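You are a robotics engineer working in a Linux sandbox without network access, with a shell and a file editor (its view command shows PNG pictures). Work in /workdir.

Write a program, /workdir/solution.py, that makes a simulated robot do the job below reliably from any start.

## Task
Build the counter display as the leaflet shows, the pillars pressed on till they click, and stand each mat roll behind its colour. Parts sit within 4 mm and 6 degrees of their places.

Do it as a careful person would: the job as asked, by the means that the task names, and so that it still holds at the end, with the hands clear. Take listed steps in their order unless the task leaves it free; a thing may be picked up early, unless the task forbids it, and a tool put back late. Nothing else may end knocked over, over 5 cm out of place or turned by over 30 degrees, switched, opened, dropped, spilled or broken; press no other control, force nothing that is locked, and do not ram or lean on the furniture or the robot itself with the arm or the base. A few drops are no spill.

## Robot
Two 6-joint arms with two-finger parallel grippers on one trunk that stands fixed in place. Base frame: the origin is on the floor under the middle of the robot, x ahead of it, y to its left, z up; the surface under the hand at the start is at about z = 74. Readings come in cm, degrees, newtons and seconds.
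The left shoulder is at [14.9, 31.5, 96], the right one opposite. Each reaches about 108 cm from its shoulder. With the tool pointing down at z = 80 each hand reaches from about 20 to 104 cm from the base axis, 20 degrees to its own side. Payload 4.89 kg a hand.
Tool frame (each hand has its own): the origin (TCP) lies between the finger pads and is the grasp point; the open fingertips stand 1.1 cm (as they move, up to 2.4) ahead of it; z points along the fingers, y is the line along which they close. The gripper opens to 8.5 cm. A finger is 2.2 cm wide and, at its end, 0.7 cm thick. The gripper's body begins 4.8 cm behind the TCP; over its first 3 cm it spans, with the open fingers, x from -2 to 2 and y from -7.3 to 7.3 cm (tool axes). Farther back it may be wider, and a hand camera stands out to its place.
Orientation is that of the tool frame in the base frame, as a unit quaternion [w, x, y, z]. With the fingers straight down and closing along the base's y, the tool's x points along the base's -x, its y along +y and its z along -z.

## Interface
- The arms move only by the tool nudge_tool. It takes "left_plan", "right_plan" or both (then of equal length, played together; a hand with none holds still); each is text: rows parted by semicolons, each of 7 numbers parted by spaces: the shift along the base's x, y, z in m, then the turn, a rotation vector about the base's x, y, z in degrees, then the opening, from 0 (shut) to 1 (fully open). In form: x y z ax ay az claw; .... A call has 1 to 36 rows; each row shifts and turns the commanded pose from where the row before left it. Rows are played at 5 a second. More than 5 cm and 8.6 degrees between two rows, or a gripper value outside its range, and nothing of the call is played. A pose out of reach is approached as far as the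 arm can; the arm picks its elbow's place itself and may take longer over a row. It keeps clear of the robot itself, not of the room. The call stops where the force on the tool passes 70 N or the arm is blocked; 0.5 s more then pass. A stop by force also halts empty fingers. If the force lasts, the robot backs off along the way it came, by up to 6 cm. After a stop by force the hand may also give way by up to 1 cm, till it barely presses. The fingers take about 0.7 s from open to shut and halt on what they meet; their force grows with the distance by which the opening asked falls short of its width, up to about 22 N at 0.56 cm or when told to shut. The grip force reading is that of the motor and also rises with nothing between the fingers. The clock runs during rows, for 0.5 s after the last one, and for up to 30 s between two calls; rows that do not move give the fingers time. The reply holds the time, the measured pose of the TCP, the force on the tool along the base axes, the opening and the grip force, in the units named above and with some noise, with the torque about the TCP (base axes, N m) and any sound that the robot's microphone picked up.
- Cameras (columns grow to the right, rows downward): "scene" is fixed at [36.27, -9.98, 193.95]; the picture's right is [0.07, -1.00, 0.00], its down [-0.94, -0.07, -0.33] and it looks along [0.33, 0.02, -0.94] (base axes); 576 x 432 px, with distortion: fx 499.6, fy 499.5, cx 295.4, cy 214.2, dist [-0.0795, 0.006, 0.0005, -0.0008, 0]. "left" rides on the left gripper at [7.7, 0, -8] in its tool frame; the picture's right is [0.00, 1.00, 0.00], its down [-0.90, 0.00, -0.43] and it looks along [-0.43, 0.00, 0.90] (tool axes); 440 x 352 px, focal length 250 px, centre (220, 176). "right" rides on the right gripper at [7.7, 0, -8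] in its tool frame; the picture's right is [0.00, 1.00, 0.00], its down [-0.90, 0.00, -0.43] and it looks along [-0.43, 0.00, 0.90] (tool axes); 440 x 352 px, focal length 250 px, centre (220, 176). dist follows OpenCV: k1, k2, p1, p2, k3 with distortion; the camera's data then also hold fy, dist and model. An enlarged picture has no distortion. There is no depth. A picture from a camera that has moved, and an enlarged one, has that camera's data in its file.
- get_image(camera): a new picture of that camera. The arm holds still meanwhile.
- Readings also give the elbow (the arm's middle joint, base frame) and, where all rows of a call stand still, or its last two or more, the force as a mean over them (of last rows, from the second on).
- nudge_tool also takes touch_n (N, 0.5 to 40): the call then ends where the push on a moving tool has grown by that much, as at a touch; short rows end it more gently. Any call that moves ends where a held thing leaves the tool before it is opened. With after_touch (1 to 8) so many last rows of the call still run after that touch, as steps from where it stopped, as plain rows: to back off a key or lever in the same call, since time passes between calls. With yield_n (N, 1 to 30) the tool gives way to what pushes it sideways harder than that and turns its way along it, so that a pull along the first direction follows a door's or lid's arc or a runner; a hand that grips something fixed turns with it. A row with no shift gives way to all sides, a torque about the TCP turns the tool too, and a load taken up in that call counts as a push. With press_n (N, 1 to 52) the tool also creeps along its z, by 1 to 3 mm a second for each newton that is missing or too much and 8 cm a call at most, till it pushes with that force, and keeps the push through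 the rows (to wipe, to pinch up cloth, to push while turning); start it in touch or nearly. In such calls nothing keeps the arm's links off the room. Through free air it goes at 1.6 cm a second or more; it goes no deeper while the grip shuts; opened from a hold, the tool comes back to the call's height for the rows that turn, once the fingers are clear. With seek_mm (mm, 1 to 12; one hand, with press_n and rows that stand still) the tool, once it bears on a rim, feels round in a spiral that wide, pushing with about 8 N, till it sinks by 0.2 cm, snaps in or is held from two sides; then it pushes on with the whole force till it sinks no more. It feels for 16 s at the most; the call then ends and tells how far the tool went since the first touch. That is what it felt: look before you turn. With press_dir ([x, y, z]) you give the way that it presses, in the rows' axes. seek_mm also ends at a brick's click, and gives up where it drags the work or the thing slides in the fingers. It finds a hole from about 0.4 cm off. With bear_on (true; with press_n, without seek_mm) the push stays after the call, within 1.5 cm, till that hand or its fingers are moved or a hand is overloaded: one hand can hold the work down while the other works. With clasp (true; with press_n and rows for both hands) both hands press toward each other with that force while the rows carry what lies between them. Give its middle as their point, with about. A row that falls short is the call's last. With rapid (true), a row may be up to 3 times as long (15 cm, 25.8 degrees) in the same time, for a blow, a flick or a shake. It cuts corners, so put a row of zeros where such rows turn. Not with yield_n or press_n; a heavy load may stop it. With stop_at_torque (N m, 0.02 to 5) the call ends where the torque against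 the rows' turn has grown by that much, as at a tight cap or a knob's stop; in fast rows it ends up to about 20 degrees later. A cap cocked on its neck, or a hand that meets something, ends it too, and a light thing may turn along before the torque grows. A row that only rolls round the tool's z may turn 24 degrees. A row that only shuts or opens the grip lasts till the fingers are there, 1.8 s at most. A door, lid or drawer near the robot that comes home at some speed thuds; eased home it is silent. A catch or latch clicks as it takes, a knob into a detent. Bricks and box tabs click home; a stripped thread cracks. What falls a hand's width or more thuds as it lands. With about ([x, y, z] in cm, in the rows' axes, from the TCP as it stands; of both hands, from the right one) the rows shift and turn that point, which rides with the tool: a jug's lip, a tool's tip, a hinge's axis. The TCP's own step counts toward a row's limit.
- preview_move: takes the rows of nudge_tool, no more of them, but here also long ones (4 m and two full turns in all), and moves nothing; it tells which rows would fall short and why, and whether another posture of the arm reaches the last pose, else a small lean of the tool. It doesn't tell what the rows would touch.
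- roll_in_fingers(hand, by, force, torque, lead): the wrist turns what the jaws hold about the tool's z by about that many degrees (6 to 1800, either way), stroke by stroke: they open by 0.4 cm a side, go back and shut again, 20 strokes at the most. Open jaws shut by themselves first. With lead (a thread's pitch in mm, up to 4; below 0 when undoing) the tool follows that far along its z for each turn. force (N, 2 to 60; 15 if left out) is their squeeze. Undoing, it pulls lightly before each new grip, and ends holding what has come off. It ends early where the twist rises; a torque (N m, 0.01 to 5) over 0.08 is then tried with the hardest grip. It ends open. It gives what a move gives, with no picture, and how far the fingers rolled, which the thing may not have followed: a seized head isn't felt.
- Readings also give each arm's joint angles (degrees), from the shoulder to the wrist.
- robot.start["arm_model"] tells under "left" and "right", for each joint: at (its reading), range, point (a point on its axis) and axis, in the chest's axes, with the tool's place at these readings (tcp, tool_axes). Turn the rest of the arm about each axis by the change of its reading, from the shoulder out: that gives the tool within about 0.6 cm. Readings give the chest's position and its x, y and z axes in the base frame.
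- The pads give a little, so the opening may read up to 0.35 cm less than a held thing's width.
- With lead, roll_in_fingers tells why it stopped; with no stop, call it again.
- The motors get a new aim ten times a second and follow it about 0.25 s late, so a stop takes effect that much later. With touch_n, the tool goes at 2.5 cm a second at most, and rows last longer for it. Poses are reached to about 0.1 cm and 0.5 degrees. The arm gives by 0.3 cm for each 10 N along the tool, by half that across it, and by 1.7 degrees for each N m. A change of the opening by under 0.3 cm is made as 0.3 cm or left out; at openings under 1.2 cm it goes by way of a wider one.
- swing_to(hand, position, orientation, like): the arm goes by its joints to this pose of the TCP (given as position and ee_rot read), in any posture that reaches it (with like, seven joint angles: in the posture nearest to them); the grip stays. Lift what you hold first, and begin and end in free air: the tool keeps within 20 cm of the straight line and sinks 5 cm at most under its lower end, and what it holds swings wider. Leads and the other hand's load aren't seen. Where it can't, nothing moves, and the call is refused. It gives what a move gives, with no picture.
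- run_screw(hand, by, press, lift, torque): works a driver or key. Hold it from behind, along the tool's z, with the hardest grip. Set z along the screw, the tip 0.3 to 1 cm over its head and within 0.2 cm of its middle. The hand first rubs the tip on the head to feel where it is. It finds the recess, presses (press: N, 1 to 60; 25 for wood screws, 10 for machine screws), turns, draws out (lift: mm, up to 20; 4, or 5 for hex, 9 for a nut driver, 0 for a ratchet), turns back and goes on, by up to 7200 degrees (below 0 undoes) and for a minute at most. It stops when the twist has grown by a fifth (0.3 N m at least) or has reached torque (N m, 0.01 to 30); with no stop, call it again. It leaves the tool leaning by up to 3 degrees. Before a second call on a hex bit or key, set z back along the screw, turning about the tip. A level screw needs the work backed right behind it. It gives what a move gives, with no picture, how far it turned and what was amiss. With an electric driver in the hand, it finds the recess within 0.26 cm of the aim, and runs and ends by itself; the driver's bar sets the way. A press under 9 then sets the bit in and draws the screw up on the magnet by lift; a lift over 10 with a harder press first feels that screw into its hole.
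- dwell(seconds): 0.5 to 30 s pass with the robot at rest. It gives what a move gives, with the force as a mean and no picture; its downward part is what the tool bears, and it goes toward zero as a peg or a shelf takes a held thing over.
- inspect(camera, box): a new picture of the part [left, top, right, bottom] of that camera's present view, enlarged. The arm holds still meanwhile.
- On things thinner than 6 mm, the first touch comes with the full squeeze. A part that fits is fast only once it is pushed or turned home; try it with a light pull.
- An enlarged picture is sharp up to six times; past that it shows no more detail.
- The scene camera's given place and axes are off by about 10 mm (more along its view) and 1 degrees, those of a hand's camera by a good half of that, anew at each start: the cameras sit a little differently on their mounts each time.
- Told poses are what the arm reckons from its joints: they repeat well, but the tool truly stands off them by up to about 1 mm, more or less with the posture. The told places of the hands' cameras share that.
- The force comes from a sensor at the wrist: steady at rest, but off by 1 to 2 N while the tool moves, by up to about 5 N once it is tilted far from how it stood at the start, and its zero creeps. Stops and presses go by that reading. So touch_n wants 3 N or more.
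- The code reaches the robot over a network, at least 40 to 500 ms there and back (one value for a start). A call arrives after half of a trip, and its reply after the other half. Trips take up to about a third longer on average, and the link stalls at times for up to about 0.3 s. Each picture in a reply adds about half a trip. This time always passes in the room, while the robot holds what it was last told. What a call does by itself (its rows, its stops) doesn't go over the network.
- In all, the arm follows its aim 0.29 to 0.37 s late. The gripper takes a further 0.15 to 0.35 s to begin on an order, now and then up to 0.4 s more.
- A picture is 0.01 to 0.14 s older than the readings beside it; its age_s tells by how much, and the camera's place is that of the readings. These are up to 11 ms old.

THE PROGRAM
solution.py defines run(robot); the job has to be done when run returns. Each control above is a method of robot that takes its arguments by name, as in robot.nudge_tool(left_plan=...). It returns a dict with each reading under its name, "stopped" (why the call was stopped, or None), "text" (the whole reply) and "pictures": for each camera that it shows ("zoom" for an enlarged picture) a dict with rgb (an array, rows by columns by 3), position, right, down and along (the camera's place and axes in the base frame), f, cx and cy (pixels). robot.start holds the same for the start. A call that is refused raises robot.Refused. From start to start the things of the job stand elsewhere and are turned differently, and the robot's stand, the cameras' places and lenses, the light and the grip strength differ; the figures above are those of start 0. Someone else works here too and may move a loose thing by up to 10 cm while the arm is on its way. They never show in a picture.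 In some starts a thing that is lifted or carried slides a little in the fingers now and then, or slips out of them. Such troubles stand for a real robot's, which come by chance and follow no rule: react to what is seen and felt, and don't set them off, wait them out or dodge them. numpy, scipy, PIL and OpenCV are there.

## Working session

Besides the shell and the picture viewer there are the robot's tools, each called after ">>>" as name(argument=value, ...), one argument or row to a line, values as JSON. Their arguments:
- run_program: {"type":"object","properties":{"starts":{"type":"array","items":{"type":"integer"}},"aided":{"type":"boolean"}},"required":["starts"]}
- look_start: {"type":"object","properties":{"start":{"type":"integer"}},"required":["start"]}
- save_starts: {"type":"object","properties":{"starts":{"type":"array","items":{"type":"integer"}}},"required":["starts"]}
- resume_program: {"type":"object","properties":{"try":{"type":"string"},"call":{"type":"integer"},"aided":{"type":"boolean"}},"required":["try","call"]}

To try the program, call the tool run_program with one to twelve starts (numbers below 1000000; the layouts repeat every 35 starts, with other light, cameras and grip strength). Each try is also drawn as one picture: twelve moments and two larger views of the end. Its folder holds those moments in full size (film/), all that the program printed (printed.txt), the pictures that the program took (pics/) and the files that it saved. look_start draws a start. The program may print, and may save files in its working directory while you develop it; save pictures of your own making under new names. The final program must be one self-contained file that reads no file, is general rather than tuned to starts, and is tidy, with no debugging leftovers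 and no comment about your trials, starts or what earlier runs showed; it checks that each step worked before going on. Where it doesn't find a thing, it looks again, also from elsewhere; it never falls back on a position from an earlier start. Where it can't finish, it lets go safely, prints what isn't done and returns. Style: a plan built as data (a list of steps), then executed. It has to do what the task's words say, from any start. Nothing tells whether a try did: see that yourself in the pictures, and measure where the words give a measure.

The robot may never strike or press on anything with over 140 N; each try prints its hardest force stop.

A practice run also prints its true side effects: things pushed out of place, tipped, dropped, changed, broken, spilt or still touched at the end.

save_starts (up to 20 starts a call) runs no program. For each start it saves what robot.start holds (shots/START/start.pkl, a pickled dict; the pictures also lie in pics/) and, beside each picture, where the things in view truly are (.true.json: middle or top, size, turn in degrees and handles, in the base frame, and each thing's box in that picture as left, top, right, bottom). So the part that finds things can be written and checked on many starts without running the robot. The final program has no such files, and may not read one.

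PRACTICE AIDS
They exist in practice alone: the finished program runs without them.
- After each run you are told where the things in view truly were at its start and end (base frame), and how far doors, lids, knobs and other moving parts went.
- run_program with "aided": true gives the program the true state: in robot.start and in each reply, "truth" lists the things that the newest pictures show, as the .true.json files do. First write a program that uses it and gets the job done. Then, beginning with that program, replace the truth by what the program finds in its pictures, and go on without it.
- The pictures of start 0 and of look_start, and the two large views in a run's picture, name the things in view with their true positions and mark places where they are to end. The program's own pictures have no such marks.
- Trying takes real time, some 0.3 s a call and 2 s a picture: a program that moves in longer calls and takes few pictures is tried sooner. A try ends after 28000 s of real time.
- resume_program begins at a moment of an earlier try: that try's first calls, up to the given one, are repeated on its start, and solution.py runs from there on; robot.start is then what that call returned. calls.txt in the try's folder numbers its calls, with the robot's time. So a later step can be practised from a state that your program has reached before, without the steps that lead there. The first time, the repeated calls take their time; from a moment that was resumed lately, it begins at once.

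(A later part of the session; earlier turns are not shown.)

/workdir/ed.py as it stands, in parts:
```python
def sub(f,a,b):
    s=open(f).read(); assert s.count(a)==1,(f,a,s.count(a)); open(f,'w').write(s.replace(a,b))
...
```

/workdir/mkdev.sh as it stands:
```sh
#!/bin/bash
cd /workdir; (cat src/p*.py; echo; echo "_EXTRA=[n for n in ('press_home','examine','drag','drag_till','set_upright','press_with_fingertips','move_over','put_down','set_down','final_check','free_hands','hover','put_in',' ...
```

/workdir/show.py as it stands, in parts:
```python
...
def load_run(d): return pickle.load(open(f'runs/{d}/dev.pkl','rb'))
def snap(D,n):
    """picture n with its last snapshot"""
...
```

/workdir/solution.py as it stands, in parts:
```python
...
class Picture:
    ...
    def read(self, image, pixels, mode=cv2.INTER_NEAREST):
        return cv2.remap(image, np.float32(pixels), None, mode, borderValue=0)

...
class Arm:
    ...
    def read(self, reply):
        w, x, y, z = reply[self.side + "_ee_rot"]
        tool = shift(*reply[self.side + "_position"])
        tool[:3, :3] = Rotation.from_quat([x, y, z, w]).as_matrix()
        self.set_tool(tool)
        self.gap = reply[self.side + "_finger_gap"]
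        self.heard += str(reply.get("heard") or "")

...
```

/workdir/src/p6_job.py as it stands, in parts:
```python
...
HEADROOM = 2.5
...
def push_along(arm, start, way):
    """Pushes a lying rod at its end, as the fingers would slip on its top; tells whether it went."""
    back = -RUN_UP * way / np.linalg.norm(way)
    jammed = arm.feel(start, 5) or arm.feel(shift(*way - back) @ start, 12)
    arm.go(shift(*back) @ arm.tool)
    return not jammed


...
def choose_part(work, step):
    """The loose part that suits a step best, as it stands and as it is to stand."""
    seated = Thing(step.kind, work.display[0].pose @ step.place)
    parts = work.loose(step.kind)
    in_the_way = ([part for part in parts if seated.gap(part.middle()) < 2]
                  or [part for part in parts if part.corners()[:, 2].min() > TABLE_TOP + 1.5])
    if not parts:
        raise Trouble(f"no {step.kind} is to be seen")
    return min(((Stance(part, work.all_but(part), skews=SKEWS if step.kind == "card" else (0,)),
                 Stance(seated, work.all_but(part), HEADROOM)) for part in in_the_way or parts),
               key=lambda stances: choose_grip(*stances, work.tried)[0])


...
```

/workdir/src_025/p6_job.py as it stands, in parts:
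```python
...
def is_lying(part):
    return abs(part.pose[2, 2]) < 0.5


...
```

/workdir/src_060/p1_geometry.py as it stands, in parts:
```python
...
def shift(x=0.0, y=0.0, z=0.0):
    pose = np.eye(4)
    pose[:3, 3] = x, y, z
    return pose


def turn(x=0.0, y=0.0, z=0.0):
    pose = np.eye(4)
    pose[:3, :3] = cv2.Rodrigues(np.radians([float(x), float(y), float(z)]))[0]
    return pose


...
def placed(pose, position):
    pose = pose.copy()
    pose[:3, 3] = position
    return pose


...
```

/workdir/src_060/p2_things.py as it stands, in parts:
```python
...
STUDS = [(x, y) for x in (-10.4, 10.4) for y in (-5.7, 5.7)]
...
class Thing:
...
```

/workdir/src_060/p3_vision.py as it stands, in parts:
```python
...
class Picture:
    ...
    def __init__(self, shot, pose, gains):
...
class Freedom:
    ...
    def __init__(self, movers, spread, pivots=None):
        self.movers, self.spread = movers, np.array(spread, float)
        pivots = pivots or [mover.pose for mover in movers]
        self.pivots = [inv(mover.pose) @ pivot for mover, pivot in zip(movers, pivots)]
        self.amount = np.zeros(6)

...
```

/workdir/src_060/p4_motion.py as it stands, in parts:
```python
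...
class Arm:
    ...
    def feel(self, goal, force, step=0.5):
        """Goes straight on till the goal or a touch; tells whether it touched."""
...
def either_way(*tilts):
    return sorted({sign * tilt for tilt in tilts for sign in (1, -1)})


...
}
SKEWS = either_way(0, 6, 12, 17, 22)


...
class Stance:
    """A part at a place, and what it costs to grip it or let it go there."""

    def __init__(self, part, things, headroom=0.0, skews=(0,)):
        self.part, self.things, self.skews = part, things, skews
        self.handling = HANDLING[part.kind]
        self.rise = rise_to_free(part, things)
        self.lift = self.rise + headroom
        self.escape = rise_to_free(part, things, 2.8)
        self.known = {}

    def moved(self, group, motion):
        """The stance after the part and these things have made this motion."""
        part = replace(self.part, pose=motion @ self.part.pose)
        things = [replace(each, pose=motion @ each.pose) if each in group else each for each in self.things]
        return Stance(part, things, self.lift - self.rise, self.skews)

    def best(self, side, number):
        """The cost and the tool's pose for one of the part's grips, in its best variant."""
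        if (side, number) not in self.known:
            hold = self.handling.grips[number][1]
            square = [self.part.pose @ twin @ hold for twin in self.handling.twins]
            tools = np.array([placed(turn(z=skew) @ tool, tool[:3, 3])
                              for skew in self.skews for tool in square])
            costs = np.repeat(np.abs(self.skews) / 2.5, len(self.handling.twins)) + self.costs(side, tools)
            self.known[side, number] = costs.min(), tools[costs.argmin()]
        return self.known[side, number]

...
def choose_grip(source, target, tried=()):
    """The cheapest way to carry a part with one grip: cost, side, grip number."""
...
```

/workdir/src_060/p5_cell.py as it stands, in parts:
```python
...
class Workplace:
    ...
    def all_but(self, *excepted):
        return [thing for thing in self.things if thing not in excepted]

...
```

```bash
cd /workdir; cp -r src src_061; python3 - <<'E'
from ed import *
sub(M,'''SKEWS = either_way(0, 6, 12, 17, 22)
''','''EXACT = [(0, np.eye(4))]


def liberties(part):
    """How the tool may be turned or raised from its exact grip on a loose part, and what that costs."""
    if part.kind == "card":
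        return [(abs(skew) / 2.5, turn(z=skew)) for skew in either_way(0, 6, 12, 17, 22)]
    return [(10 * lift, shift(z=lift)) for lift in (0, 0.15, 0.3)] if part.is_lying() else EXACT
''')
sub(M,'''    def __init__(self, part, things, headroom=0.0, skews=(0,)):
        self.part, self.things, self.skews = part, things, skews
''','''    def __init__(self, part, things, headroom=0.0, changes=EXACT):
        self.part, self.things, self.changes = part, things, changes
''')
sub(M,"self.lift - self.rise, self.skews)","self.lift - self.rise, self.changes)")
sub(M,'''            square = [self.part.pose @ twin @ hold for twin in self.handling.twins]
            tools = np.array([placed(turn(z=skew) @ tool, tool[:3, 3])
                              for skew in self.skews for tool in square])
            costs = np.repeat(np.abs(self.skews) / 2.5, len(self.handling.twins)) + self.costs(side, tools)
''','''            exact = [self.part.pose @ twin @ hold for twin in self.handling.twins]
            tools = np.array([placed(change @ tool, tool[:3, 3] + change[:3, 3])
                              for _, change in self.changes for tool in exact])
            costs = np.repeat([cost for cost, _ in self.changes], len(exact)) + self.costs(side, tools)
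''')
sub(J,'''Stance(part, work.all_but(part), skews=SKEWS if step.kind == "card" else (0,))''','''Stance(part, work.all_but(part), changes=liberties(part))''')
sub(J,'''    jammed = arm.feel(start, 5) or arm.feel(shift(*way - back) @ start, 12)
''','''    jammed = arm.feel(start, 5) or arm.feel(shift(*way - back) @ start, 3.2)  # more would move the base
''')
E
cat > t199.py <<'E'
from show import *
D=load_run('061_start199')
for n in (23,30,44,58):
    pic,T,S=snap(D,n)
    p=T[0]; others=[t for t in S if t is not p]
    t0=time.time()
    st=Stance(p,others,changes=liberties(p))
    c=choose_grip(st,st); print(n,c, time.time()-t0)
    base=S[0]
    for x,y in STUDS:
        tg=Stance(Thing('pillar',base.pose@shift(x,y,2)),others,HEADROOM); print('   ',choose_grip(st,tg))
E
python3 t199.py; sed -n '/^def level_frame/,/^def pictures_of/p' src/p6_job.py
```

```text
23 (np.float64(11.45797437836612), 'left', np.int64(26)) 1.0025584697723389
    (np.float64(7.816465437329354), 'right', np.int64(28))
    (np.float64(8.27645235292765), 'left', np.int64(27))
    (np.float64(7.814412554291224), 'right', np.int64(28))
    (np.float64(7.8182350584732525), 'right', np.int64(28))
30 (np.float64(11.532150859216046), 'left', np.int64(26)) 1.0381300449371338
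    (np.float64(7.894801022192576), 'left', np.int64(27))
    (np.float64(8.331633793068924), 'left', np.int64(27))
    (np.float64(7.870848287010146), 'left', np.int64(27))
    (np.float64(7.931195435345354), 'right', np.int64(28))
44 (np.float64(11.556979333333267), 'left', np.int64(26)) 1.0260462760925293
    (np.float64(7.927690779246393), 'left', np.int64(27))
    (np.float64(8.33543363156786), 'left', np.int64(27))
    (np.float64(7.8732935561875905), 'left', np.int64(27))
    (np.float64(7.908756283164191), 'left', np.int64(28))
58 (np.float64(11.518707173832063), 'left', np.int64(26)) 1.0977895259857178
    (np.float64(8.938610499193747), 'left', np.int64(21))
    (np.float64(9.177166799311895), 'left', np.int64(21))
    (np.float64(8.875421989821579), 'left', np.int64(21))
    (np.float64(8.990805088879704), 'left', np.int64(22))
def level_frame(tool):
    """The frame at the fingers with z upward and y along the line on which they close."""
    return placed(turn(z=np.degrees(np.arctan2(-tool[0, 1], tool[1, 1]))), tool[:3, 3])


def play_in_hand(arm, part, play):
    return Freedom([part], play * HANDLING[part.kind].give ** ACROSS, [level_frame(arm.tool)])


def find_in_hand(work, arm, pictures):
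    """Measures how the load sits in the fingers, in which it may have slid or turned; False if unseen."""
    part, others, frame = arm.load, work.all_but(arm.load), level_frame(arm.tool)
    start = between_pads(arm.tool, part.pose, HANDLING[part.kind].grips[arm.grip][1])

    def fitted(slip, play, doubt):
        guess = replace(part, pose=frame @ slip @ inv(frame) @ start)
        fit(pictures, [guess], [play_in_hand(arm, guess, play)], others, ROUGH + FINE)
        if part.kind in COLUMNS:  # its bands tell best how far a roll has slid
            doubt += 1.5 * (0.9 - likeness(pictures[0], guess))
        if part.kind == "deck":  # to its own hand it looks alike a hole further on, so both must agree
            return support(pictures, [guess], others) - doubt, guess
        return best_support(pictures, guess, others, 0.12) - doubt, guess

    def better(best, rivals, apart):
        """A rival counts only where it differs from the simpler guess by more than the noise."""
        unlike = [rival for rival in rivals if np.abs(rival[1].corners() - best[1].corners()).max() > apart]
        return max([best] + unlike, key=lambda pair: pair[0])

    score, guess = better(fitted(np.eye(4), SLID, 0), [fitted(np.eye(4), TURNED, 0)], 0.3)
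    if score < 0.75:
        slips = SLIPS + WIDE_SLIPS * (part.kind in WATCHED)
        score, guess = better((score, guess), [fitted(*slip) for slip in slips], 0.5)
    if score > 0.3:
        part.pose = guess.pose
        arm.hold(part)
    return score > 0.3


def pictures_of(work, arm, part, seat, enlarged=True):
```

```bash
cd /workdir; ./mkdev.sh; python3 -c "import ast;ast.parse(open('solution.py').read())"; awk 'length>110' src/*.py
```

```text
    freedoms = [Freedom(own, [0.6, 0.6, 1.0] + [0.6] * 3) for own in pictures] + [sliding([mark]) for mark in marks]
```

>>> run_program(
  starts=[199,202,207,208,209,210,211,212,213,214,215,216],
  aided=true,
)

```text
start 199: the program ran to its end; ended at 710 s after 296 calls; force stops 0; side effects: none; picture: runs/062_start199/film.png
truly, at the start (base frame, cm): display base middle [80.2, 0.3, 75.5], turned -104.0 degrees; mat roll middle [83.0, 28.3, 82.1], turned 60.0 degrees; mat roll middle [77.1, 22.5, 82.1], turned 110.0 degrees; header card middle [96.4, 27.1, 83.1], turned -104.0 degrees; mat roll middle [77.2, 34.1, 82.1], turned -90.0 degrees; mat roll middle [82.9, 22.5, 82.1], turned 160.0 degrees; hole deck middle [87.3, -36.5, 75.3], turned 82.0 degrees; mat roll middle [83.0, 34.1, 82.1], turned -40.0 degrees; mat roll middle [77.2, 28.3, 82.1], turned 10.0 degrees; pillar middle [75.2, -16.6, 75.0], turned 12.0 degrees; pillar middle [75.0, -28.2, 77.5], turned -108.0 degrees; pillar middle [66.8, -13.7, 77.5], turned -109.0 degrees; pillar middle [63.6, -33.3, 75.0], turned 24.0 degrees; roll holder middle [80.1, 28.3, 75.6], turned -90.0 degrees
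truly, at the end (base frame, cm): display base middle [80.8, 0.2, 75.5], turned -102.0 degrees; mat roll middle [77.8, 6.8, 82.7], turned 7.0 degrees; mat roll middle [83.5, 5.5, 82.7], turned 8.0 degrees; header card middle [86.3, -0.9, 90.1], turned 78.0 degrees; mat roll middle [82.3, -0.1, 82.7], turned -102.0 degrees; mat roll middle [76.7, 1.0, 82.7], turned 58.0 degrees; hole deck middle [80.7, 0.2, 83.3], turned -102.0 degrees; mat roll middle [81.0, -5.8, 82.7], turned 67.0 degrees; mat roll middle [75.4, -4.6, 82.7], turned -17.0 degrees; pillar middle [73.1, -8.8, 79.6], turned -173.0 degrees; pillar middle [77.3, 11.5, 79.6], turned -75.0 degrees; pillar middle [88.5, 9.2, 79.6], turned -91.0 degrees; pillar middle [84.2, -11.2, 79.6], turned -162.0 degrees
pillar 4 on its stud: the pillar has slipped out of the fingers
the deck on the pillars: the deck has slipped out of the fingers
The display is built.

start 202: the program ran to its end; ended at 648 s after 251 calls; force stops 0; side effects: none; picture: runs/062_start202/film.png
truly, at the start (base frame, cm): display base middle [81.8, -0.3, 75.5], turned 178.0 degrees; mat roll middle [74.7, 22.0, 82.1], turned 48.0 degrees; mat roll middle [67.9, 17.5, 82.1], turned 98.0 degrees; header card middle [89.3, 32.3, 83.1], turned -78.0 degrees; mat roll middle [70.2, 28.9, 82.1], turned -102.0 degrees; mat roll middle [73.6, 16.3, 82.1], turned 148.0 degrees; hole deck middle [83.6, -39.2, 75.3], turned 91.0 degrees; mat roll middle [75.9, 27.7, 82.1], turned -52.0 degrees; mat roll middle [69.0, 23.2, 82.1], turned -2.0 degrees; pillar middle [71.3, -20.3, 77.5], turned -122.0 degrees; pillar middle [61.2, -9.0, 77.5], turned -77.0 degrees; pillar middle [78.8, -14.4, 77.5], turned -78.0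 degrees; pillar middle [68.4, -27.2, 77.5], turned -79.0 degrees
truly, at the end (base frame, cm): display base middle [81.8, -0.4, 75.5], turned 178.0 degrees; mat roll middle [87.6, 3.6, 82.7], turned -118.0 degrees; mat roll middle [87.5, -2.2, 82.7], turned 81.0 degrees; header card middle [81.7, -6.1, 90.1], turned -2.0 degrees; mat roll middle [82.0, 3.8, 82.7], turned -88.0 degrees; mat roll middle [81.8, -2.1, 82.7], turned 132.0 degrees; hole deck middle [81.9, -0.4, 83.3], turned 178.0 degrees; mat roll middle [75.9, -1.8, 82.7], turned -68.0 degrees; mat roll middle [76.2, 4.0, 82.7], turned -48.0 degrees; pillar middle [71.2, -5.7, 79.6], turned -125.0 degrees; pillar middle [71.6, 5.7, 79.6], turned -64.0 degrees; pillar middle [92.4, 5.0, 79.6], turned -65.0 degrees; pillar middle [92.0, -6.4, 79.6], turned -65.0 degrees
The display is built.

start 207: the program ran to its end; ended at 670 s after 276 calls; force stops 0; side effects: none; picture: runs/062_start207/film.png
truly, at the start (base frame, cm): display base middle [83.7, -0.6, 75.5], turned -95.0 degrees; mat roll middle [89.5, 23.7, 82.1], turned 50.0 degrees; mat roll middle [82.8, 19.0, 82.1], turned 100.0 degrees; header card middle [102.1, 24.0, 83.1], turned -76.0 degrees; mat roll middle [84.7, 30.4, 82.1], turned -100.0 degrees; mat roll middle [88.5, 18.0, 82.1], turned 150.0 degrees; hole deck middle [92.5, -29.7, 75.3], turned -173.0 degrees; mat roll middle [90.4, 29.4, 82.1], turned -50.0 degrees; mat roll middle [83.7, 24.7, 82.1], turned 0.0 degrees; pillar middle [85.8, -16.7, 77.5], turned -73.0 degrees; pillar middle [77.2, -17.7, 77.5], turned -86.0 degrees; pillar middle [71.8, -24.5, 77.5], turned -75.0 degrees; pillar middle [75.6, -33.4, 77.5], turned -123.0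 degrees
truly, at the end (base frame, cm): display base middle [83.5, -0.6, 75.5], turned -95.0 degrees; mat roll middle [79.8, 5.6, 82.7], turned 0.0 degrees; mat roll middle [85.6, 5.1, 82.7], turned 20.0 degrees; header card middle [89.1, -1.1, 90.1], turned -95.0 degrees; mat roll middle [85.0, -0.7, 82.7], turned 151.0 degrees; mat roll middle [79.3, -0.3, 82.7], turned 71.0 degrees; hole deck middle [83.5, -0.6, 83.3], turned -95.0 degrees; mat roll middle [84.4, -6.5, 82.7], turned -25.0 degrees; mat roll middle [78.8, -6.0, 82.7], turned -20.0 degrees; pillar middle [76.9, -10.5, 79.6], turned -78.0 degrees; pillar middle [90.1, 9.2, 79.6], turned -31.0 degrees; pillar middle [78.8, 10.3, 79.6], turned -51.0 degrees; pillar middle [88.2, -11.5, 79.6], turned -113.0 degrees
The display is built.

start 208: the program ran to its end; ended at 654 s after 281 calls; force stops 0; side effects: none; picture: runs/062_start208/film.png
truly, at the start (base frame, cm): display base middle [83.8, -6.7, 75.5], turned -180.0 degrees; mat roll middle [79.1, 17.3, 82.1], turned 57.0 degrees; mat roll middle [73.0, 11.8, 82.1], turned 107.0 degrees; header card middle [95.6, 24.6, 83.1], turned -86.0 degrees; mat roll middle [73.6, 23.4, 82.1], turned -93.0 degrees; mat roll middle [78.8, 11.5, 82.1], turned 157.0 degrees; hole deck middle [93.4, -36.3, 75.3], turned -89.0 degrees; mat roll middle [79.4, 23.1, 82.1], turned -43.0 degrees; mat roll middle [73.3, 17.6, 82.1], turned 7.0 degrees; pillar middle [75.6, -19.5, 75.0], turned 7.0 degrees; pillar middle [68.9, -18.2, 77.5], turned -118.0 degrees; pillar middle [79.0, -36.2, 77.5], turned -80.0 degrees; pillar middle [74.4, -29.3, 75.0], turned -13.0 degrees; roll holder middle [76.2, 17.5, 75.6], turned -93.0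 degrees
truly, at the end (base frame, cm): display base middle [83.8, -6.7, 75.5], turned -180.0 degrees; mat roll middle [89.5, -2.4, 82.7], turned 163.0 degrees; mat roll middle [89.6, -8.3, 82.7], turned 78.0 degrees; header card middle [84.0, -12.5, 90.1], turned 1.0 degrees; mat roll middle [83.8, -2.5, 82.7], turned -92.0 degrees; mat roll middle [83.7, -8.4, 82.7], turned 142.0 degrees; hole deck middle [83.8, -6.7, 83.3], turned -179.0 degrees; mat roll middle [77.9, -2.6, 82.7], turned -88.0 degrees; mat roll middle [78.0, -8.5, 82.7], turned -8.0 degrees; pillar middle [73.4, -12.5, 79.6], turned -163.0 degrees; pillar middle [94.2, -0.9, 79.6], turned -117.0 degrees; pillar middle [94.2, -12.3, 79.6], turned -65.0 degrees; pillar middle [73.4, -1.1, 79.6], turned -164.0 degrees
The display is built.

start 209: the program ran to its end; ended at 671 s after 273 calls; force stops 0; side effects: none; picture: runs/062_start209/film.png
truly, at the start (base frame, cm): display base middle [77.7, 5.1, 75.5], turned -5.0 degrees; mat roll middle [73.6, 25.9, 82.1], turned 38.0 degrees; mat roll middle [66.0, 22.7, 82.1], turned 88.0 degrees; header card middle [91.7, 26.7, 83.1], turned -105.0 degrees; mat roll middle [70.4, 33.5, 82.1], turned -112.0 degrees; mat roll middle [71.4, 20.5, 82.1], turned 138.0 degrees; hole deck middle [79.6, -32.2, 75.3], turned -97.0 degrees; mat roll middle [75.8, 31.3, 82.1], turned -62.0 degrees; mat roll middle [68.2, 28.1, 82.1], turned -12.0 degrees; pillar middle [75.8, -14.2, 75.0], turned 32.0 degrees; pillar middle [64.7, -14.1, 77.5], turned -100.0 degrees; pillar middle [65.1, -23.9, 77.5], turned -115.0 degrees; pillar middle [65.5, -32.1, 77.5], turned -106.0 degrees; roll holder middle [70.9, 27.0, 75.6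], turned -112.0 degrees; card holder middle [91.7, 26.7, 75.7], turned -105.0 degrees
truly, at the end (base frame, cm): display base middle [77.6, 5.2, 75.5], turned -5.0 degrees; mat roll middle [71.4, 1.6, 82.7], turned 18.0 degrees; mat roll middle [71.9, 7.3, 82.7], turned 38.0 degrees; header card middle [78.1, 10.9, 90.1], turned 175.0 degrees; mat roll middle [77.2, 1.0, 82.7], turned -132.0 degrees; mat roll middle [77.7, 6.8, 82.7], turned -18.0 degrees; hole deck middle [77.6, 5.2, 83.3], turned -5.0 degrees; mat roll middle [83.6, 6.3, 82.7], turned -53.0 degrees; mat roll middle [83.0, 0.4, 82.7], turned -63.0 degrees; pillar middle [66.7, 0.4, 79.6], turned -155.0 degrees; pillar middle [87.4, -1.5, 79.6], turned -90.0 degrees; pillar middle [67.7, 11.8, 79.6], turned -90.0 degrees; pillar middle [88.5, 9.9, 79.6], turned -81.0 degrees
the deck on the pillars: the deck is not where it was
The display is built.

start 210: the program ran to its end; ended at 600 s after 265 calls; force stops 0; side effects: none; picture: runs/062_start210/film.png
truly, at the start (base frame, cm): display base middle [83.1, -6.9, 75.5], turned 144.0 degrees; mat roll middle [73.5, 18.1, 82.1], turned 25.0 degrees; mat roll middle [65.4, 16.7, 82.1], turned 75.0 degrees; header card middle [96.4, 25.0, 83.1], turned -93.0 degrees; mat roll middle [72.1, 26.2, 82.1], turned -125.0 degrees; mat roll middle [70.2, 13.3, 82.1], turned 125.0 degrees; hole deck middle [87.0, -38.2, 75.3], turned 133.0 degrees; mat roll middle [76.9, 22.8, 82.1], turned -75.0 degrees; mat roll middle [68.8, 21.4, 82.1], turned -25.0 degrees; pillar middle [64.3, -16.5, 75.0], turned 0.0 degrees; pillar middle [64.4, -20.5, 77.5], turned -96.0 degrees; pillar middle [67.8, -29.6, 75.0], turned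 140.0 degrees; pillar middle [60.7, -27.8, 77.5], turned -93.0 degrees; roll holder middle [71.1, 19.8, 75.6], turned -125.0 degrees
truly, at the end (base frame, cm): display base middle [83.0, -6.9, 75.5], turned 144.0 degrees; mat roll middle [86.6, -11.6, 82.7], turned -56.0 degrees; mat roll middle [90.1, -6.9, 82.7], turned 71.0 degrees; header card middle [79.6, -11.4, 90.1], turned -37.0 degrees; mat roll middle [82.1, -8.2, 82.7], turned -41.0 degrees; mat roll middle [85.4, -3.4, 82.7], turned 118.0 degrees; hole deck middle [83.0, -6.9, 83.3], turned 144.0 degrees; mat roll middle [80.8, 0.0, 82.7], turned -97.0 degrees; mat roll middle [77.4, -4.8, 82.7], turned -42.0 degrees; pillar middle [78.0, 3.8, 79.6], turned -158.0 degrees; pillar middle [88.0, -17.7, 79.6], turned -102.0 degrees; pillar middle [71.2, -5.4, 79.6], turned -158.0 degrees; pillar middle [94.7, -8.5, 79.6], turned -84.0 degrees
The display is built.

start 211: the program ran to its end; ended at 710 s after 288 calls; force stops 0; side effects: none; picture: runs/062_start211/film.png
truly, at the start (base frame, cm): display base middle [85.3, -6.6, 75.5], turned -83.0 degrees; mat roll middle [86.0, 19.9, 82.1], turned 76.0 degrees; mat roll middle [82.1, 12.7, 82.1], turned 126.0 degrees; header card middle [102.0, 22.4, 83.1], turned -93.0 degrees; mat roll middle [78.8, 23.9, 82.1], turned -74.0 degrees; mat roll middle [87.6, 14.3, 82.1], turned 176.0 degrees; hole deck middle [88.1, -35.9, 75.3], turned 19.0 degrees; mat roll middle [84.4, 25.5, 82.1], turned -24.0 degrees; mat roll middle [80.5, 18.3, 82.1], turned 26.0 degrees; pillar middle [68.6, -20.8, 75.0], turned -139.0 degrees; pillar middle [66.2, -28.1, 77.5], turned -81.0 degrees; pillar middle [70.2, -30.1,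 77.5], turned -71.0 degrees; pillar middle [68.9, -40.1, 77.5], turned -72.0 degrees; roll holder middle [83.2, 19.1, 75.6], turned -74.0 degrees
truly, at the end (base frame, cm): display base middle [85.3, -6.6, 75.5], turned -83.0 degrees; mat roll middle [80.4, -1.2, 82.7], turned 38.0 degrees; mat roll middle [86.1, -0.7, 82.7], turned 103.0 degrees; header card middle [90.9, -5.9, 90.1], turned -83.0 degrees; mat roll middle [86.9, -6.3, 82.7], turned -82.0 degrees; mat roll middle [81.2, -7.1, 82.7], turned -162.0 degrees; hole deck middle [85.3, -6.6, 83.3], turned -83.0 degrees; mat roll middle [87.5, -12.1, 82.7], turned 72.0 degrees; mat roll middle [81.8, -12.8, 82.7], turned 18.0 degrees; pillar middle [80.9, -17.7, 79.6], turned 157.0 degrees; pillar middle [89.7, 4.4, 79.6], turned -67.0 degrees; pillar middle [92.3, -16.3, 79.6], turned -64.0 degrees; pillar middle [78.4, 3.0, 79.6], turned -34.0 degrees
pillar 1 on its stud: the pillar has slipped out of the fingers
The display is built.

start 212: the program ran to its end; ended at 839 s after 310 calls; force stops 0; side effects: none; picture: runs/062_start212/film.png
truly, at the start (base frame, cm): display base middle [79.9, -3.4, 75.5], turned 177.0 degrees; mat roll middle [86.6, 26.5, 82.1], turned 70.0 degrees; mat roll middle [81.8, 19.8, 82.1], turned 120.0 degrees; header card middle [104.3, 24.0, 83.1], turned -92.0 degrees; mat roll middle [79.9, 31.2, 82.1], turned -80.0 degrees; mat roll middle [87.5, 20.8, 82.1], turned 170.0 degrees; hole deck middle [91.8, -26.8, 75.3], turned 91.0 degrees; mat roll middle [85.6, 32.2, 82.1], turned -30.0 degrees; mat roll middle [80.8, 25.5, 82.1], turned 20.0 degrees; pillar middle [71.2, -17.7, 75.0], turned 129.0 degrees; pillar middle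 [76.4, -29.7, 77.5], turned -123.0 degrees; pillar middle [79.4, -34.6, 77.5], turned -92.0 degrees; pillar middle [66.7, -25.1, 77.5], turned -90.0 degrees
truly, at the end (base frame, cm): display base middle [79.9, -3.5, 75.5], turned 178.0 degrees; mat roll middle [85.7, -5.2, 82.7], turned 82.0 degrees; mat roll middle [85.9, 0.5, 82.7], turned 65.0 degrees; header card middle [79.8, -9.2, 90.1], turned -2.0 degrees; mat roll middle [80.2, 0.7, 82.7], turned -94.0 degrees; mat roll middle [79.9, -5.2, 82.7], turned 153.0 degrees; hole deck middle [79.9, -3.5, 83.3], turned 178.0 degrees; mat roll middle [74.0, -4.8, 82.7], turned -62.0 degrees; mat roll middle [74.2, 1.0, 82.7], turned -28.0 degrees; pillar middle [69.3, -8.7, 79.6], turned -168.0 degrees; pillar middle [90.1, -9.6, 79.6], turned -110.0 degrees; pillar middle [69.7, 2.7, 79.6], turned -65.0 degrees; pillar middle [90.5, 1.8, 79.6], turned -62.0 degrees
the deck on the pillars: the fingers missed the deck
the back red roll: the red roll has slipped out of the fingers
The display is built.

start 213: the program ran to its end; ended at 537 s after 251 calls; force stops 0; side effects: none; picture: runs/062_start213/film.png
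truly, at the start (base frame, cm): display base middle [82.8, -5.4, 75.5], turned 42.0 degrees; mat roll middle [75.5, 25.1, 82.1], turned 42.0 degrees; mat roll middle [68.2, 21.3, 82.1], turned 92.0 degrees; header card middle [99.6, 22.1, 83.1], turned -114.0 degrees; mat roll middle [71.7, 32.4, 82.1], turned -108.0 degrees; mat roll middle [73.7, 19.6, 82.1], turned 142.0 degrees; hole deck middle [83.9, -34.5, 75.3], turned -36.0 degrees; mat roll middle [77.2, 30.6, 82.1], turned -58.0 degrees; mat roll middle [70.0, 26.8, 82.1], turned -8.0 degrees; pillar middle [64.0, -10.4, 77.5], turned -86.0 degrees; pillar middle [63.5, -19.8, 77.5], turned -69.0 degrees; pillar middle [66.0, -29.1, 77.5], turned -64.0 degrees; pillar middle [67.0, -35.0, 77.5], turned -80.0 degrees; roll holder middle [72.7, 26.0, 75.6], turned -108.0 degrees
truly, at the end (base frame, cm): display base middle [82.8, -5.4, 75.5], turned 42.0 degrees; mat roll middle [77.3, -8.1, 82.7], turned 39.0 degrees; mat roll middle [81.3, -12.5, 82.7], turned 74.0 degrees; header card middle [79.0, -1.2, 90.1], turned -138.0 degrees; mat roll middle [81.8, -4.2, 82.7], turned -111.0 degrees; mat roll middle [85.5, -8.5, 82.7], turned 139.0 degrees; hole deck middle [82.8, -5.4, 83.3], turned 42.0 degrees; mat roll middle [86.0, -0.4, 82.7], turned -16.0 degrees; mat roll middle [89.8, -4.7, 82.7], turned -26.0 degrees; pillar middle [94.4, -2.7, 79.6], turned -74.0 degrees; pillar middle [71.3, -8.1, 79.6], turned -72.0 degrees; pillar middle [86.8, 5.8, 79.6], turned -38.0 degrees; pillar middle [78.9, -16.6, 79.6], turned -68.0 degrees
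The display is built.

start 214: the program ran to its end; ended at 573 s after 263 calls; force stops 0; side effects: none; picture: runs/062_start214/film.png
truly, at the start (base frame, cm): display base middle [81.2, -7.6, 75.5], turned 172.0 degrees; mat roll middle [78.9, 14.4, 82.1], turned 51.0 degrees; mat roll middle [72.2, 9.6, 82.1], turned 101.0 degrees; header card middle [96.1, 23.0, 83.1], turned -79.0 degrees; mat roll middle [74.1, 21.0, 82.1], turned -99.0 degrees; mat roll middle [77.9, 8.7, 82.1], turned 151.0 degrees; hole deck middle [83.1, -33.5, 75.3], turned 152.0 degrees; mat roll middle [79.8, 20.1, 82.1], turned -49.0 degrees; mat roll middle [73.2, 15.3, 82.1], turned 1.0 degrees; pillar middle [64.6, -22.0, 75.0], turned 55.0 degrees; pillar middle [66.0, -29.6, 77.5], turned -113.0 degrees; pillar middle [61.8, -29.6, 77.5], turned -99.0 degrees; pillar middle [62.1, -44.0, 77.5], turned -89.0 degrees
truly, at the end (base frame, cm): display base middle [81.2, -7.6, 75.5], turned 172.0 degrees; mat roll middle [87.5, -4.1, 82.7], turned 132.0 degrees; mat roll middle [86.6, -9.9, 82.7], turned 78.0 degrees; header card middle [80.3, -13.2, 90.1], turned -8.0 degrees; mat roll middle [81.8, -3.4, 82.7], turned -98.0 degrees; mat roll middle [81.0, -9.1, 82.7], turned 142.0 degrees; hole deck middle [81.2, -7.6, 83.3], turned 172.0 degrees; mat roll middle [75.9, -2.6, 82.7], turned -103.0 degrees; mat roll middle [75.2, -8.5, 82.7], turned -7.0 degrees; pillar middle [70.2, -11.8, 79.6], turned -172.0 degrees; pillar middle [90.8, -14.7, 79.6], turned -106.0 degrees; pillar middle [71.7, -0.5, 79.6], turned -77.0 degrees; pillar middle [92.3, -3.4, 79.6], turned -52.0 degrees
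The display is built.

start 215: the program ran to its end; ended at 654 s after 260 calls; force stops 0; side effects: none; picture: runs/062_start215/film.png
truly, at the start (base frame, cm): display base middle [82.7, 4.9, 75.5], turned 132.0 degrees; mat roll middle [81.0, 37.3, 82.1], turned 71.0 degrees; mat roll middle [76.4, 30.6, 82.1], turned 121.0 degrees; header card middle [99.1, 34.1, 83.1], turned -110.0 degrees; mat roll middle [74.3, 42.0, 82.1], turned -79.0 degrees; mat roll middle [82.1, 31.6, 82.1], turned 171.0 degrees; hole deck middle [79.1, -31.3, 75.3], turned -82.0 degrees; mat roll middle [80.0, 43.0, 82.1], turned -29.0 degrees; mat roll middle [75.3, 36.3, 82.1], turned 21.0 degrees; pillar middle [63.4, -3.7, 75.0], turned -150.0 degrees; pillar middle [68.3, -14.4, 77.5], turned -74.0 degrees; pillar middle [64.2, -22.7, 75.0], turned -171.0 degrees; pillar middle [61.9, -16.4, 77.5], turned -110.0 degrees; roll holder middle [78.2, 36.8, 75.6], turned -79.0 degrees; card holder middle [99.1, 34.1, 75.7], turned -110.0 degrees
truly, at the end (base frame, cm): display base middle [82.6, 4.9, 75.5], turned 132.0 degrees; mat roll middle [85.3, -0.6, 82.7], turned -173.0 degrees; mat roll middle [89.6, 3.4, 82.7], turned 43.0 degrees; header card middle [78.3, 1.1, 90.1], turned 132.0 degrees; mat roll middle [81.4, 3.9, 82.7], turned -52.0 degrees; mat roll middle [85.7, 7.7, 82.7], turned 152.0 degrees; hole deck middle [82.6, 4.9, 83.3], turned 132.0 degrees; mat roll middle [81.8, 12.1, 82.7], turned -63.0 degrees; mat roll middle [77.6, 8.1, 82.7], turned 18.0 degrees; pillar middle [85.4, -6.6, 79.6], turned 162.0 degrees; pillar middle [79.8, 16.4, 79.6], turned -62.0 degrees; pillar middle [71.4, 8.8, 79.6], turned 162.0 degrees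; pillar middle [93.8, 1.1, 79.6], turned -98.0 degrees
The display is built.

start 216: the program ran to its end; ended at 704 s after 251 calls; force stops 0; side effects: none; picture: runs/062_start216/film.png
truly, at the start (base frame, cm): display base middle [77.9, -10.8, 75.5], turned -168.0 degrees; mat roll middle [78.0, 11.0, 82.1], turned 35.0 degrees; mat roll middle [70.3, 8.2, 82.1], turned 85.0 degrees; header card middle [93.6, 23.4, 83.1], turned -101.0 degrees; mat roll middle [75.1, 18.7, 82.1], turned -115.0 degrees; mat roll middle [75.6, 5.8, 82.1], turned 135.0 degrees; hole deck middle [81.7, -45.1, 75.3], turned -74.0 degrees; mat roll middle [80.4, 16.3, 82.1], turned -65.0 degrees; mat roll middle [72.7, 13.4, 82.1], turned -15.0 degrees; pillar middle [62.5, -26.0, 77.5], turned -106.0 degrees; pillar middle [79.1, -25.0, 77.5], turned -78.0 degrees; pillar middle [74.7, -26.6, 77.5], turned -94.0 degrees; pillar middle [62.2, -32.1, 77.5], turned -124.0 degrees; roll holder middle [75.4, 12.2, 75.6], turned -115.0 degrees
truly, at the end (base frame, cm): display base middle [77.9, -10.8, 75.5], turned -168.0 degrees; mat roll middle [82.7, -5.5, 82.7], turned -103.0 degrees; mat roll middle [83.8, -11.1, 82.7], turned 81.0 degrees; header card middle [79.1, -16.3, 90.1], turned -168.0 degrees; mat roll middle [77.1, -6.6, 82.7], turned -133.0 degrees; mat roll middle [78.2, -12.3, 82.7], turned 117.0 degrees; hole deck middle [77.9, -10.7, 83.3], turned -168.0 degrees; mat roll middle [71.4, -7.8, 82.7], turned -83.0 degrees; mat roll middle [72.5, -13.5, 82.7], turned -33.0 degrees; pillar middle [66.5, -7.3, 79.6], turned -95.0 degrees; pillar middle [68.8, -18.5, 79.6], turned -67.0 degrees; pillar middle [89.2, -14.3, 79.6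], turned -83.0 degrees; pillar middle [86.9, -3.1, 79.6], turned -98.0 degrees
The display is built.
```

```bash
cd /workdir; python3 sm.py 062 | cut -c1-200; for s in 199 212; do echo == $s; grep -n -B7 -A12 '!!' runs/062_start$s/log.txt | cut -c1-210 | head -75; done
```

```text
start199 P1:L15 P2:R15 P3:R45 P4:R65x0(! the arm was stopped on its way) P4:x0(tips) do:R-15x0 do:R-15(slid1.3/2) bp:L20 bp:L20 br:L20 fp:L20 fp:L20 fr:L20 hc:L55 709.5s  | pill0.12/0x4 deck0.10/0x1 r
start202 P1:L15 P2:R15 P3:L15 P4:L15 do:R-0 br:R20 fr:L20 bp:R20 fp:L20 bp:L20 fp:L20 hc:L20 647.9s  | pill0.08/0x4 deck0.10/0x1 roll0.14/0x6 card0.10/0x1 
start207 P1:L15 P2:R15 P3:R15 P4:R15(seek) do:R-15 bp:L20 bp:L20 br:L20 fp:L20 fp:L20 fr:L20 hc:L55 669.9s  | pill0.10/0x4 deck0.00/0x1 roll0.19/0x6 card0.08/0x1 
start208 P1:R30 P2:R15 P3:R55 P4:R65 do:R-0(DRAG) br:R20 fr:L20 bp:R20 fp:L20 bp:R20 fp:L20 hc:L40 654.2s  | pill0.11/0x4 deck0.00/0x1 roll0.20/0x6 card0.22/0x1 
start209 P1:L15 P2:L15 P3:L15 P4:R65 do:R0x0(! the deck is not where it was) do:R-0 fp:L20 bp:L20 fp:L20 bp:L20 fr:L20 br:L20 hc:L0 670.8s  | pill0.14/0x4 deck0.00/0x1 roll0.11/0x6 card0.02/0x1 
start210 P1:R15 P2:R15 P3:R45(seek) P4:R45 do:R-0 fr:R20 br:R20 fp:L20 bp:L20 fp:L20 bp:R20 hc:L40 599.9s  | pill0.13/0x4 deck0.00/0x1 roll0.15/0x6 card0.12/0x1 
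start211 P1:R15x0(! the arm was stopped on its way) P1:x0(tips) P2:R15 P3:R15 P4:L45 do:R0L30(moved) bp:L30 bp:L20 fp:L20 br:L20 fp:L20 fr:L20 hc:L55 709.6s  | pill0.12/0x4 deck0.00/0x1 roll0.16/0x6 c
start212 P1:L15 P2:R15 P3:R15 P4:R45 do:R-0x0(! the fingers missed the deck) do:R15 br:L20x0 br:L20 fr:R45(slid0.0/6 slid0.1/6) bp:L20 fp:L20 bp:L20 fp:L20 hc:L55 838.4s  | pill0.15/0x4 deck0.00/0x1 r
start213 P1:R15 P2:L15 P3:R15 P4:R15 do:R0 fp:R20 fp:R20 fr:R20 bp:L20 bp:L20 br:L20 hc:L55 536.7s  | pill0.10/0x4 deck0.00/0x1 roll0.13/0x6 card0.04/0x1 
start214 P1:R15 P2:R15 P3:R15 P4:R45 do:R-0 br:R20 fr:L20 bp:L20 fp:L20 bp:R20 fp:L20 hc:L20 573.3s  | pill0.11/0x4 deck0.00/0x1 roll0.15/0x6 card0.12/0x1 
start215 P1:L30 P2:R15 P3:L45 P4:L45 do:R-0 fr:L20 br:L20 fp:L20 bp:L20 fp:L20 bp:L20 hc:L55 654.1s  | pill0.13/0x4 deck0.00/0x1 roll0.12/0x6 card0.07/0x1 
start216 P1:L15 P2:R15 P3:L15 P4:R15 do:R-0 br:R20 bp:R20 fr:L20 bp:R20 fp:L20 fp:L20 hc:L-40 703.7s  | pill0.13/0x4 deck0.10/0x1 roll0.12/0x6 card0.08/0x1 
== 199
28- 202.8 #81  STEP pillar 4 on its stud
29- 208.3 #83     settle pillar True pic 21 moved [0 0 0] sup 0.94 err [-.06 .06 0] tilt 90.0/90
30- 208.3 #83    examine -> 
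31- 213.6 #84    PICK pillar right grip 12 tilt 65 at [71.67 -17.30 75] cost 0.3
32- 213.6 #85     settle pillar True pic 22 moved [-.03 -.01 0] sup 0.93 err [-.08 .04 0] tilt 90.0/90
33- 217.5 #87     . r 5 None   p [76.56, -16.25, 76.89] F [1.8, -0.7, 2.4] gap 3.77
34- 228.2 #92    sight True pic 23 inhand [-.08 0 .04] [.05 .17 -.10] sup 0.91 carrier [.11 -.01] 0.17 sup 0.92 err [0 0 -.04] tilt 0.1/0 | err [0 -.01 0] yaw 0.6
35: 230.3 #93    !! put_in Trouble the pillar has slipped out of the fingers
36- 230.3 #93  free_hands -> 
37- 231.7 #94    . r None stopped in row 3 (right hand): the held thing left the tool; the commanded pose is now the measured one   p [75.46, -18.44, 86.77] F [0.0, -0.3, -0.9] gap 0.0
38: 231.7 #94    !! travel Trouble the arm was stopped on its way
39- 269.1 #108  LOCATE True base* 0.93 pill* 0.89 pill* 0.89 pill* 0.84 deck 0.99 leaf 0.80 card 0.83 red  0.73 pink 0.74 purp 0.68 red  0.70 pink 0.70 purp 0.71 roll 0.94 pill 0.82
40- 269.1 #108 STEP pillar 4 on its stud
41- 283.8 #110   CHECK pic 30 lean [-.35 .41] sup 0.95 carrier 0.96 err [-.03 -.07 -.15] tilt 0.0/0
42- 289.7 #114   . l 4    p [73.45, -9.09, 85.77] F [-0.8, -0.4, 0.6] gap 0.0
43- 292.1 #115    . l 28  heard snap p [73.47, -9.1, 85.64] F [-0.7, -0.5, 2.0] gap 0.0
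44- 292.1 #115   press_home -> True
45- 294.9 #117  press_with_fingertips -> 
46- 294.9 #118   CHECK pic 31 lean [-.09 .27] sup 0.94 carrier 0.96 err [-.02 -.08 -.05] tilt 0.0/0
47- 294.9 #118 STEP the deck on the pillars
48- 306.8 #120   PICK deck right grip 23 tilt -15 at [87.25 -36.47 74] cost 0.2
49- 306.8 #121    settle deck True pic 32 moved [.07 .02 0] sup 0.94 err [.02 .05 0] yaw 0.4 tilt 0.0/0
50- 310.8 #123    . r 5 None   p [81.76, -35.17, 77.46] F [0.4, -1.6, -0.3] gap 3.6
51- 314.8 #126    . r None stopped in row 4 (right hand): the held thing left the tool; the commanded pose is now the measured one   p [81.79, -35.03, 80.0] F [1.6, -1.6, -1.1] gap 0.0
52: 314.8 #126    !! pick_up Trouble the deck has slipped out of the fingers
53- 314.8 #126 free_hands -> 
54- 353.1 #140  LOCATE True base* 0.94 pill* 0.87 pill* 0.88 pill* 0.82 pill* 0.86 leaf 0.80 card 0.83 red  0.71 pink 0.72 purp 0.69 red  0.69 pink 0.71 purp 0.71 roll 0.93 deck 0.99
55- 353.1 #140 STEP the deck on the pillars
56- 371.8 #142   PICK deck right grip 18 tilt -15 at [87.17 -36.44 74] cost 0.2
57- 371.8 #143    settle deck True pic 39 moved [.01 -.09 0] sup 0.96 err [-.02 -.03 0] yaw 0.2 tilt 0.0/0
58- 375.8 #145    . r 5 None   p [81.72, -35.05, 77.49] F [0.8, -0.9, 0.8] gap 3.64
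59- 392.3 #152   sight True pic 40 inhand [-.12 0 1.33] [-2.10 .22 -.29] sup 0.85 carrier [.07 0] 0.02 sup 0.96 err [-.02 .06 .03] yaw 0.4 tilt 2.1/2 | err [-.05 0 0] yaw 0.3
60- 398.7 #155   sight True pic 42 inhand [-.01 -.02 .02] [-.09 -.03 0] sup 0.92 carrier [0 0] -0.01 sup 0.87 err [-.03 -.03 -.04] yaw 0.2 tilt 0.2/0 | err [-.05 -.01 0] yaw 0.3
61- 403.9 #157   . r 6    p [86.23, -1.82, 86.68] F [0.3, 0.1, 1.6] gap 1.48
62- 403.9 #159   sight True pic 44 inhand [0 .02 -.03] [.53 -.06 .07] sup 0.94 carrier [.02 .02] -0.04 sup 0.80 err [-.03 -.01 .01] yaw 0.3 tilt 0.2/0 | err [-.03 .01 0] yaw 0.2
63- 410.0 #164   CHECK pic 46 lean [-.05 -.01] sup 0.91 carrier 0.79 err [-.07 .02 0] yaw 0.2 tilt 0.0/0
64- 410.0 #164 STEP the back purple roll
== 212
32- 251.1 #91    . r 9    p [67.52, -9.09, 81.93] F [-1.0, 0.2, 4.3] gap 1.95
33- 253.3 #92    . r 20  heard snap p [67.5, -9.06, 81.8] F [-1.1, 0.3, 3.2] gap 1.95
34- 253.3 #92   press_home -> True
35- 259.0 #95  STEP the deck on the pillars
36- 264.4 #96    PICK deck right grip 21 tilt -0 at [91.74 -26.86 74] cost 0.2
37- 264.4 #97     settle deck True pic 23 moved [.02 .03 0] sup 0.96 err [-.04 -.03 0] yaw -0.5 tilt 0.0/0
38- 269.6 #99     . r 5 None   p [86.04, -26.85, 77.14] F [0.5, 0.6, 0.9] gap 3.57
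39: 278.8 #104    !! pick_up Trouble the fingers missed the deck
40- 278.8 #104 free_hands -> 
41- 321.6 #118   settle deck False pic 24 moved [0 0 0] sup 0.03 err [7.36 -1.53 0] yaw -0.5 tilt 0.0/0
42- 321.6 #118  LOCATE True base* 0.93 pill* 0.89 pill* 0.86 pill* 0.86 pill* 0.89 leaf 0.86 card 0.71 red  0.66 pink 0.74 purp 0.68 red  0.69 pink 0.70 purp 0.72 roll 0.93 deck 0.99
43- 321.6 #118 STEP the deck on the pillars
44- 342.0 #120   PICK deck right grip 19 tilt 15 at [84.40 -25.36 74] cost 0.2
45- 342.0 #121    settle deck True pic 30 moved [-.06 .03 0] sup 0.96 err [-.06 -.03 0] yaw 0.4 tilt 0.0/0
46- 347.3 #123    . r 5 None   p [78.73, -26.09, 77.43] F [-0.2, 0.1, 1.4] gap 3.59
47- 362.0 #130   sight True pic 31 inhand [.07 -.09 -.07] [-.13 .06 .26] sup 0.94 carrier [.02 -.11] 0.21 sup 0.88 err [-.05 -.10 .08] yaw -0.2 tilt 0.2/0 | err [.04 -.22 0] yaw 0.7
48- 366.1 #133   sight True pic 33 inhand [0 0 .02] [.08 .04 .01] sup 0.96 carrier [.02 -.01] 0.00 sup 0.79 err [.02 -.16 .09] yaw -0.4 tilt 0.3/0 | err [.06 -.23 0] yaw 0.7
49- 372.6 #135   . r 6    p [80.37, -9.2, 85.41] F [-0.1, 0.7, 1.2] gap 1.47
50- 372.6 #137   sight True pic 35 inhand [.01 0 -.07] [.13 -.11 -.06] sup 0.96 carrier [.01 -.03] 0.17 sup 0.69 err [.01 -.08 .14] yaw -0.1 tilt 0.2/0 | err [.07 -.16 0] yaw -0.1
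51- 381.1 #142   CHECK pic 37 lean [.01 .07] sup 0.90 carrier 0.68 err [.05 -.16 0] yaw -0.2 tilt 0.0/0
52- 381.1 #142 STEP the back red roll
53- 395.1 #144   PICK red roll left grip 4 tilt 20 at [81.82 19.63 74.60] cost 0.2
54- 395.1 #145    settle red roll True pic 39 moved [.02 .07 0] sup 0.80 err [.05 -.10 0] tilt 0.0/0
55- 400.3 #147    . l 5 None   p [81.74, 19.34, 88.39] F [-1.1, 0.1, -0.4] gap 4.72
56- 409.5 #151     . l None stopped in row 13 (left hand): the held thing left the tool; the commanded pose is now the measured one heard thud p [84.97, -0.09, 101.53] F [-0.7, 0.1, -0.7] gap 0.0
57: 409.5 #151     !! travel Trouble the red roll has slipped out of the fingers
58- 409.5 #151 free_hands -> 
59- 453.4 #165  LOCATE True base* 0.62 pill* 0.27 pill* 0.39 pill* 0.41 pill* 0.56 deck* 0.98 leaf 0.86 card 0.73 pink 0.75 purp 0.67 red  0.67 pink 0.69 purp 0.73 roll 0.93 red  0.72
60- 453.4 #165 STEP the back red roll
61- 477.2 #166   PICK red roll left grip 5 tilt 20 at [86.60 26.26 74.60] cost 0.7
62- 477.2 #167    settle red roll True pic 46 moved [.02 .17 0] sup 0.70 err [.02 -.08 0] tilt 0.0/0
63- 482.6 #169    . l 5 None   p [86.2, 26.59, 89.61] F [-0.2, 0.1, -1.0] gap 4.72
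64- 492.8 #174   sight True pic 47 inhand [-.12 -.06 .01] [.31 -.32 -.09] sup 0.59 carrier [.12 -.08] -0.20 sup 0.97 err [.09 -.21 -.03] tilt 0.4/1 | err [.17 -.12 0] yaw -0.3
65- 501.3 #176   . l 6    p [85.39, -5.23, 90.29] F [-0.3, -0.1, 0.8] gap 2.69
66- 507.1 #180   CHECK pic 48 lean [.27 -.05] sup 0.67 carrier 0.96 err [.06 -.31 0] tilt 0.0/0
67- 507.1 #180 STEP the front red roll
68- 521.6 #182   PICK red roll right grip 9 tilt 45 at [80.20 7.50 75.60] cost 0.4
69- 521.6 #183    settle red roll True pic 49 moved [-.24 .04 0] sup 0.76 err [-.22 -.10 0] tilt 90.0/90
```

```bash
cd /workdir; grep -H -B2 -A3 'has slipped' runs/0{45,5[0-9],6[0-2]}_*/log.txt | sed 's#runs/##; s#/log.txt##' | grep -v "free_hands\|^--" | cut -c1-200 | grep -B1 -A2 "slipped" | grep -v "^--" | awk '{$2="";print}' | sed 's/stopped in row/row/; s/; the commanded pose is now the measured one//' | grep "slipped\|left the tool" | head -120
```

```text
050_start29-  #109 . r None row 11 (right hand): the held thing left the tool p [91.86, -20.92, 82.46] F [0.8, -0.4, -0.2] gap 0.0
050_start29:  #109 !! travel Trouble the deck has slipped out of the fingers
050_start64-  #56 . l None row 11 (left hand): the held thing left the tool p [94.88, -1.34, 85.24] F [1.9, 0.1, -0.2] gap 0.0
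050_start64:  #56 !! travel Trouble the pillar has slipped out of the fingers
050_start64-  #125 . r 8 row 5 (right hand): the held thing left the tool p [72.08, 4.19, 79.85] F [1.4, 1.0, 1.0] gap 0.0
050_start64:  #125 !! set_down Trouble the pillar has slipped out of the fingers
050_start64-  #165 . r None row 22 (right hand): the held thing left the tool p [86.61, -8.86, 81.93] F [0.9, -0.3, 0.5] gap 0.0
050_start64:  #165 !! travel Trouble the deck has slipped out of the fingers
051_start96-  #250 . l None row 10 (left hand): the held thing left the tool heard thud p [77.07, 0.52, 104.91] F [-1.1, -0.9, -0.6] gap
051_start96:  #250 !! travel Trouble the purple roll has slipped out of the fingers
056_start170-  #174 . l 6 row 9 (left hand): the held thing left the tool p [85.12, 4.64, 93.52] F [0.2, -0.2, -0.2] gap 0.0
056_start170:  #174 !! put_in Trouble the pink roll has slipped out of the fingers
056_start173-  #126 . r None row 7 (right hand): the held thing left the tool heard thud p [94.23, -29.43, 87.83] F [-0.5, 0.1, -0.3] ga
056_start173:  #126 !! travel Trouble the deck has slipped out of the fingers
057_start183-  #108 . r None row 11 (right hand): the held thing left the tool heard thud p [81.5, -32.68, 89.79] F [-1.2, -1.1, -0.6] g
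057_start183:  #108 !! travel Trouble the deck has slipped out of the fingers
057_start183-  #234 . l None row 9 (left hand): the held thing left the tool p [68.46, -4.39, 105.91] F [0.2, -0.3, 0.4] gap 0.0
057_start183:  #234 !! travel Trouble the red roll has slipped out of the fingers
060_start191-  #105 . r None row 4 (right hand): the held thing left the tool p [84.32, -24.63, 79.9] F [1.5, -0.3, -1.7] gap 0.0
060_start191:  #105 !! pick_up Trouble the deck has slipped out of the fingers
061_start199-  #57 . r None row 13 (right hand): the held thing left the tool p [77.01, 11.68, 85.55] F [0.1, -1.2, -0.2] gap 0.0
061_start199:  #57 !! travel Trouble the pillar has slipped out of the fingers
061_start202-  #73 . l None row 7 (left hand): the held thing left the tool p [70.17, 3.5, 85.39] F [0.1, 0.0, -0.3] gap 0.0
061_start202:  #73 !! travel Trouble the pillar has slipped out of the fingers
062_start199:  #93 !! put_in Trouble the pillar has slipped out of the fingers
062_start199-  #94 . r None row 3 (right hand): the held thing left the tool p [75.46, -18.44, 86.77] F [0.0, -0.3, -0.9] gap 0.0
062_start199-  #126 . r None row 4 (right hand): the held thing left the tool p [81.79, -35.03, 80.0] F [1.6, -1.6, -1.1] gap 0.0
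062_start199:  #126 !! pick_up Trouble the deck has slipped out of the fingers
062_start211-  #40 . r None row 17 (right hand): the held thing left the tool p [89.53, 4.38, 85.65] F [0.2, -0.3, 0.6] gap 0.0
062_start211:  #40 !! travel Trouble the pillar has slipped out of the fingers
062_start211-  #41 . r None row 3 (right hand): the held thing left the tool p [90.62, -3.09, 89.83] F [0.5, -0.1, -0.7] gap 0.0
062_start212-  #151 . l None row 13 (left hand): the held thing left the tool heard thud p [84.97, -0.09, 101.53] F [-0.7, 0.1, -0.7] ga
062_start212:  #151 !! travel Trouble the red roll has slipped out of the fingersgrep: runs/045_*/log.txt: No such file or directory
```

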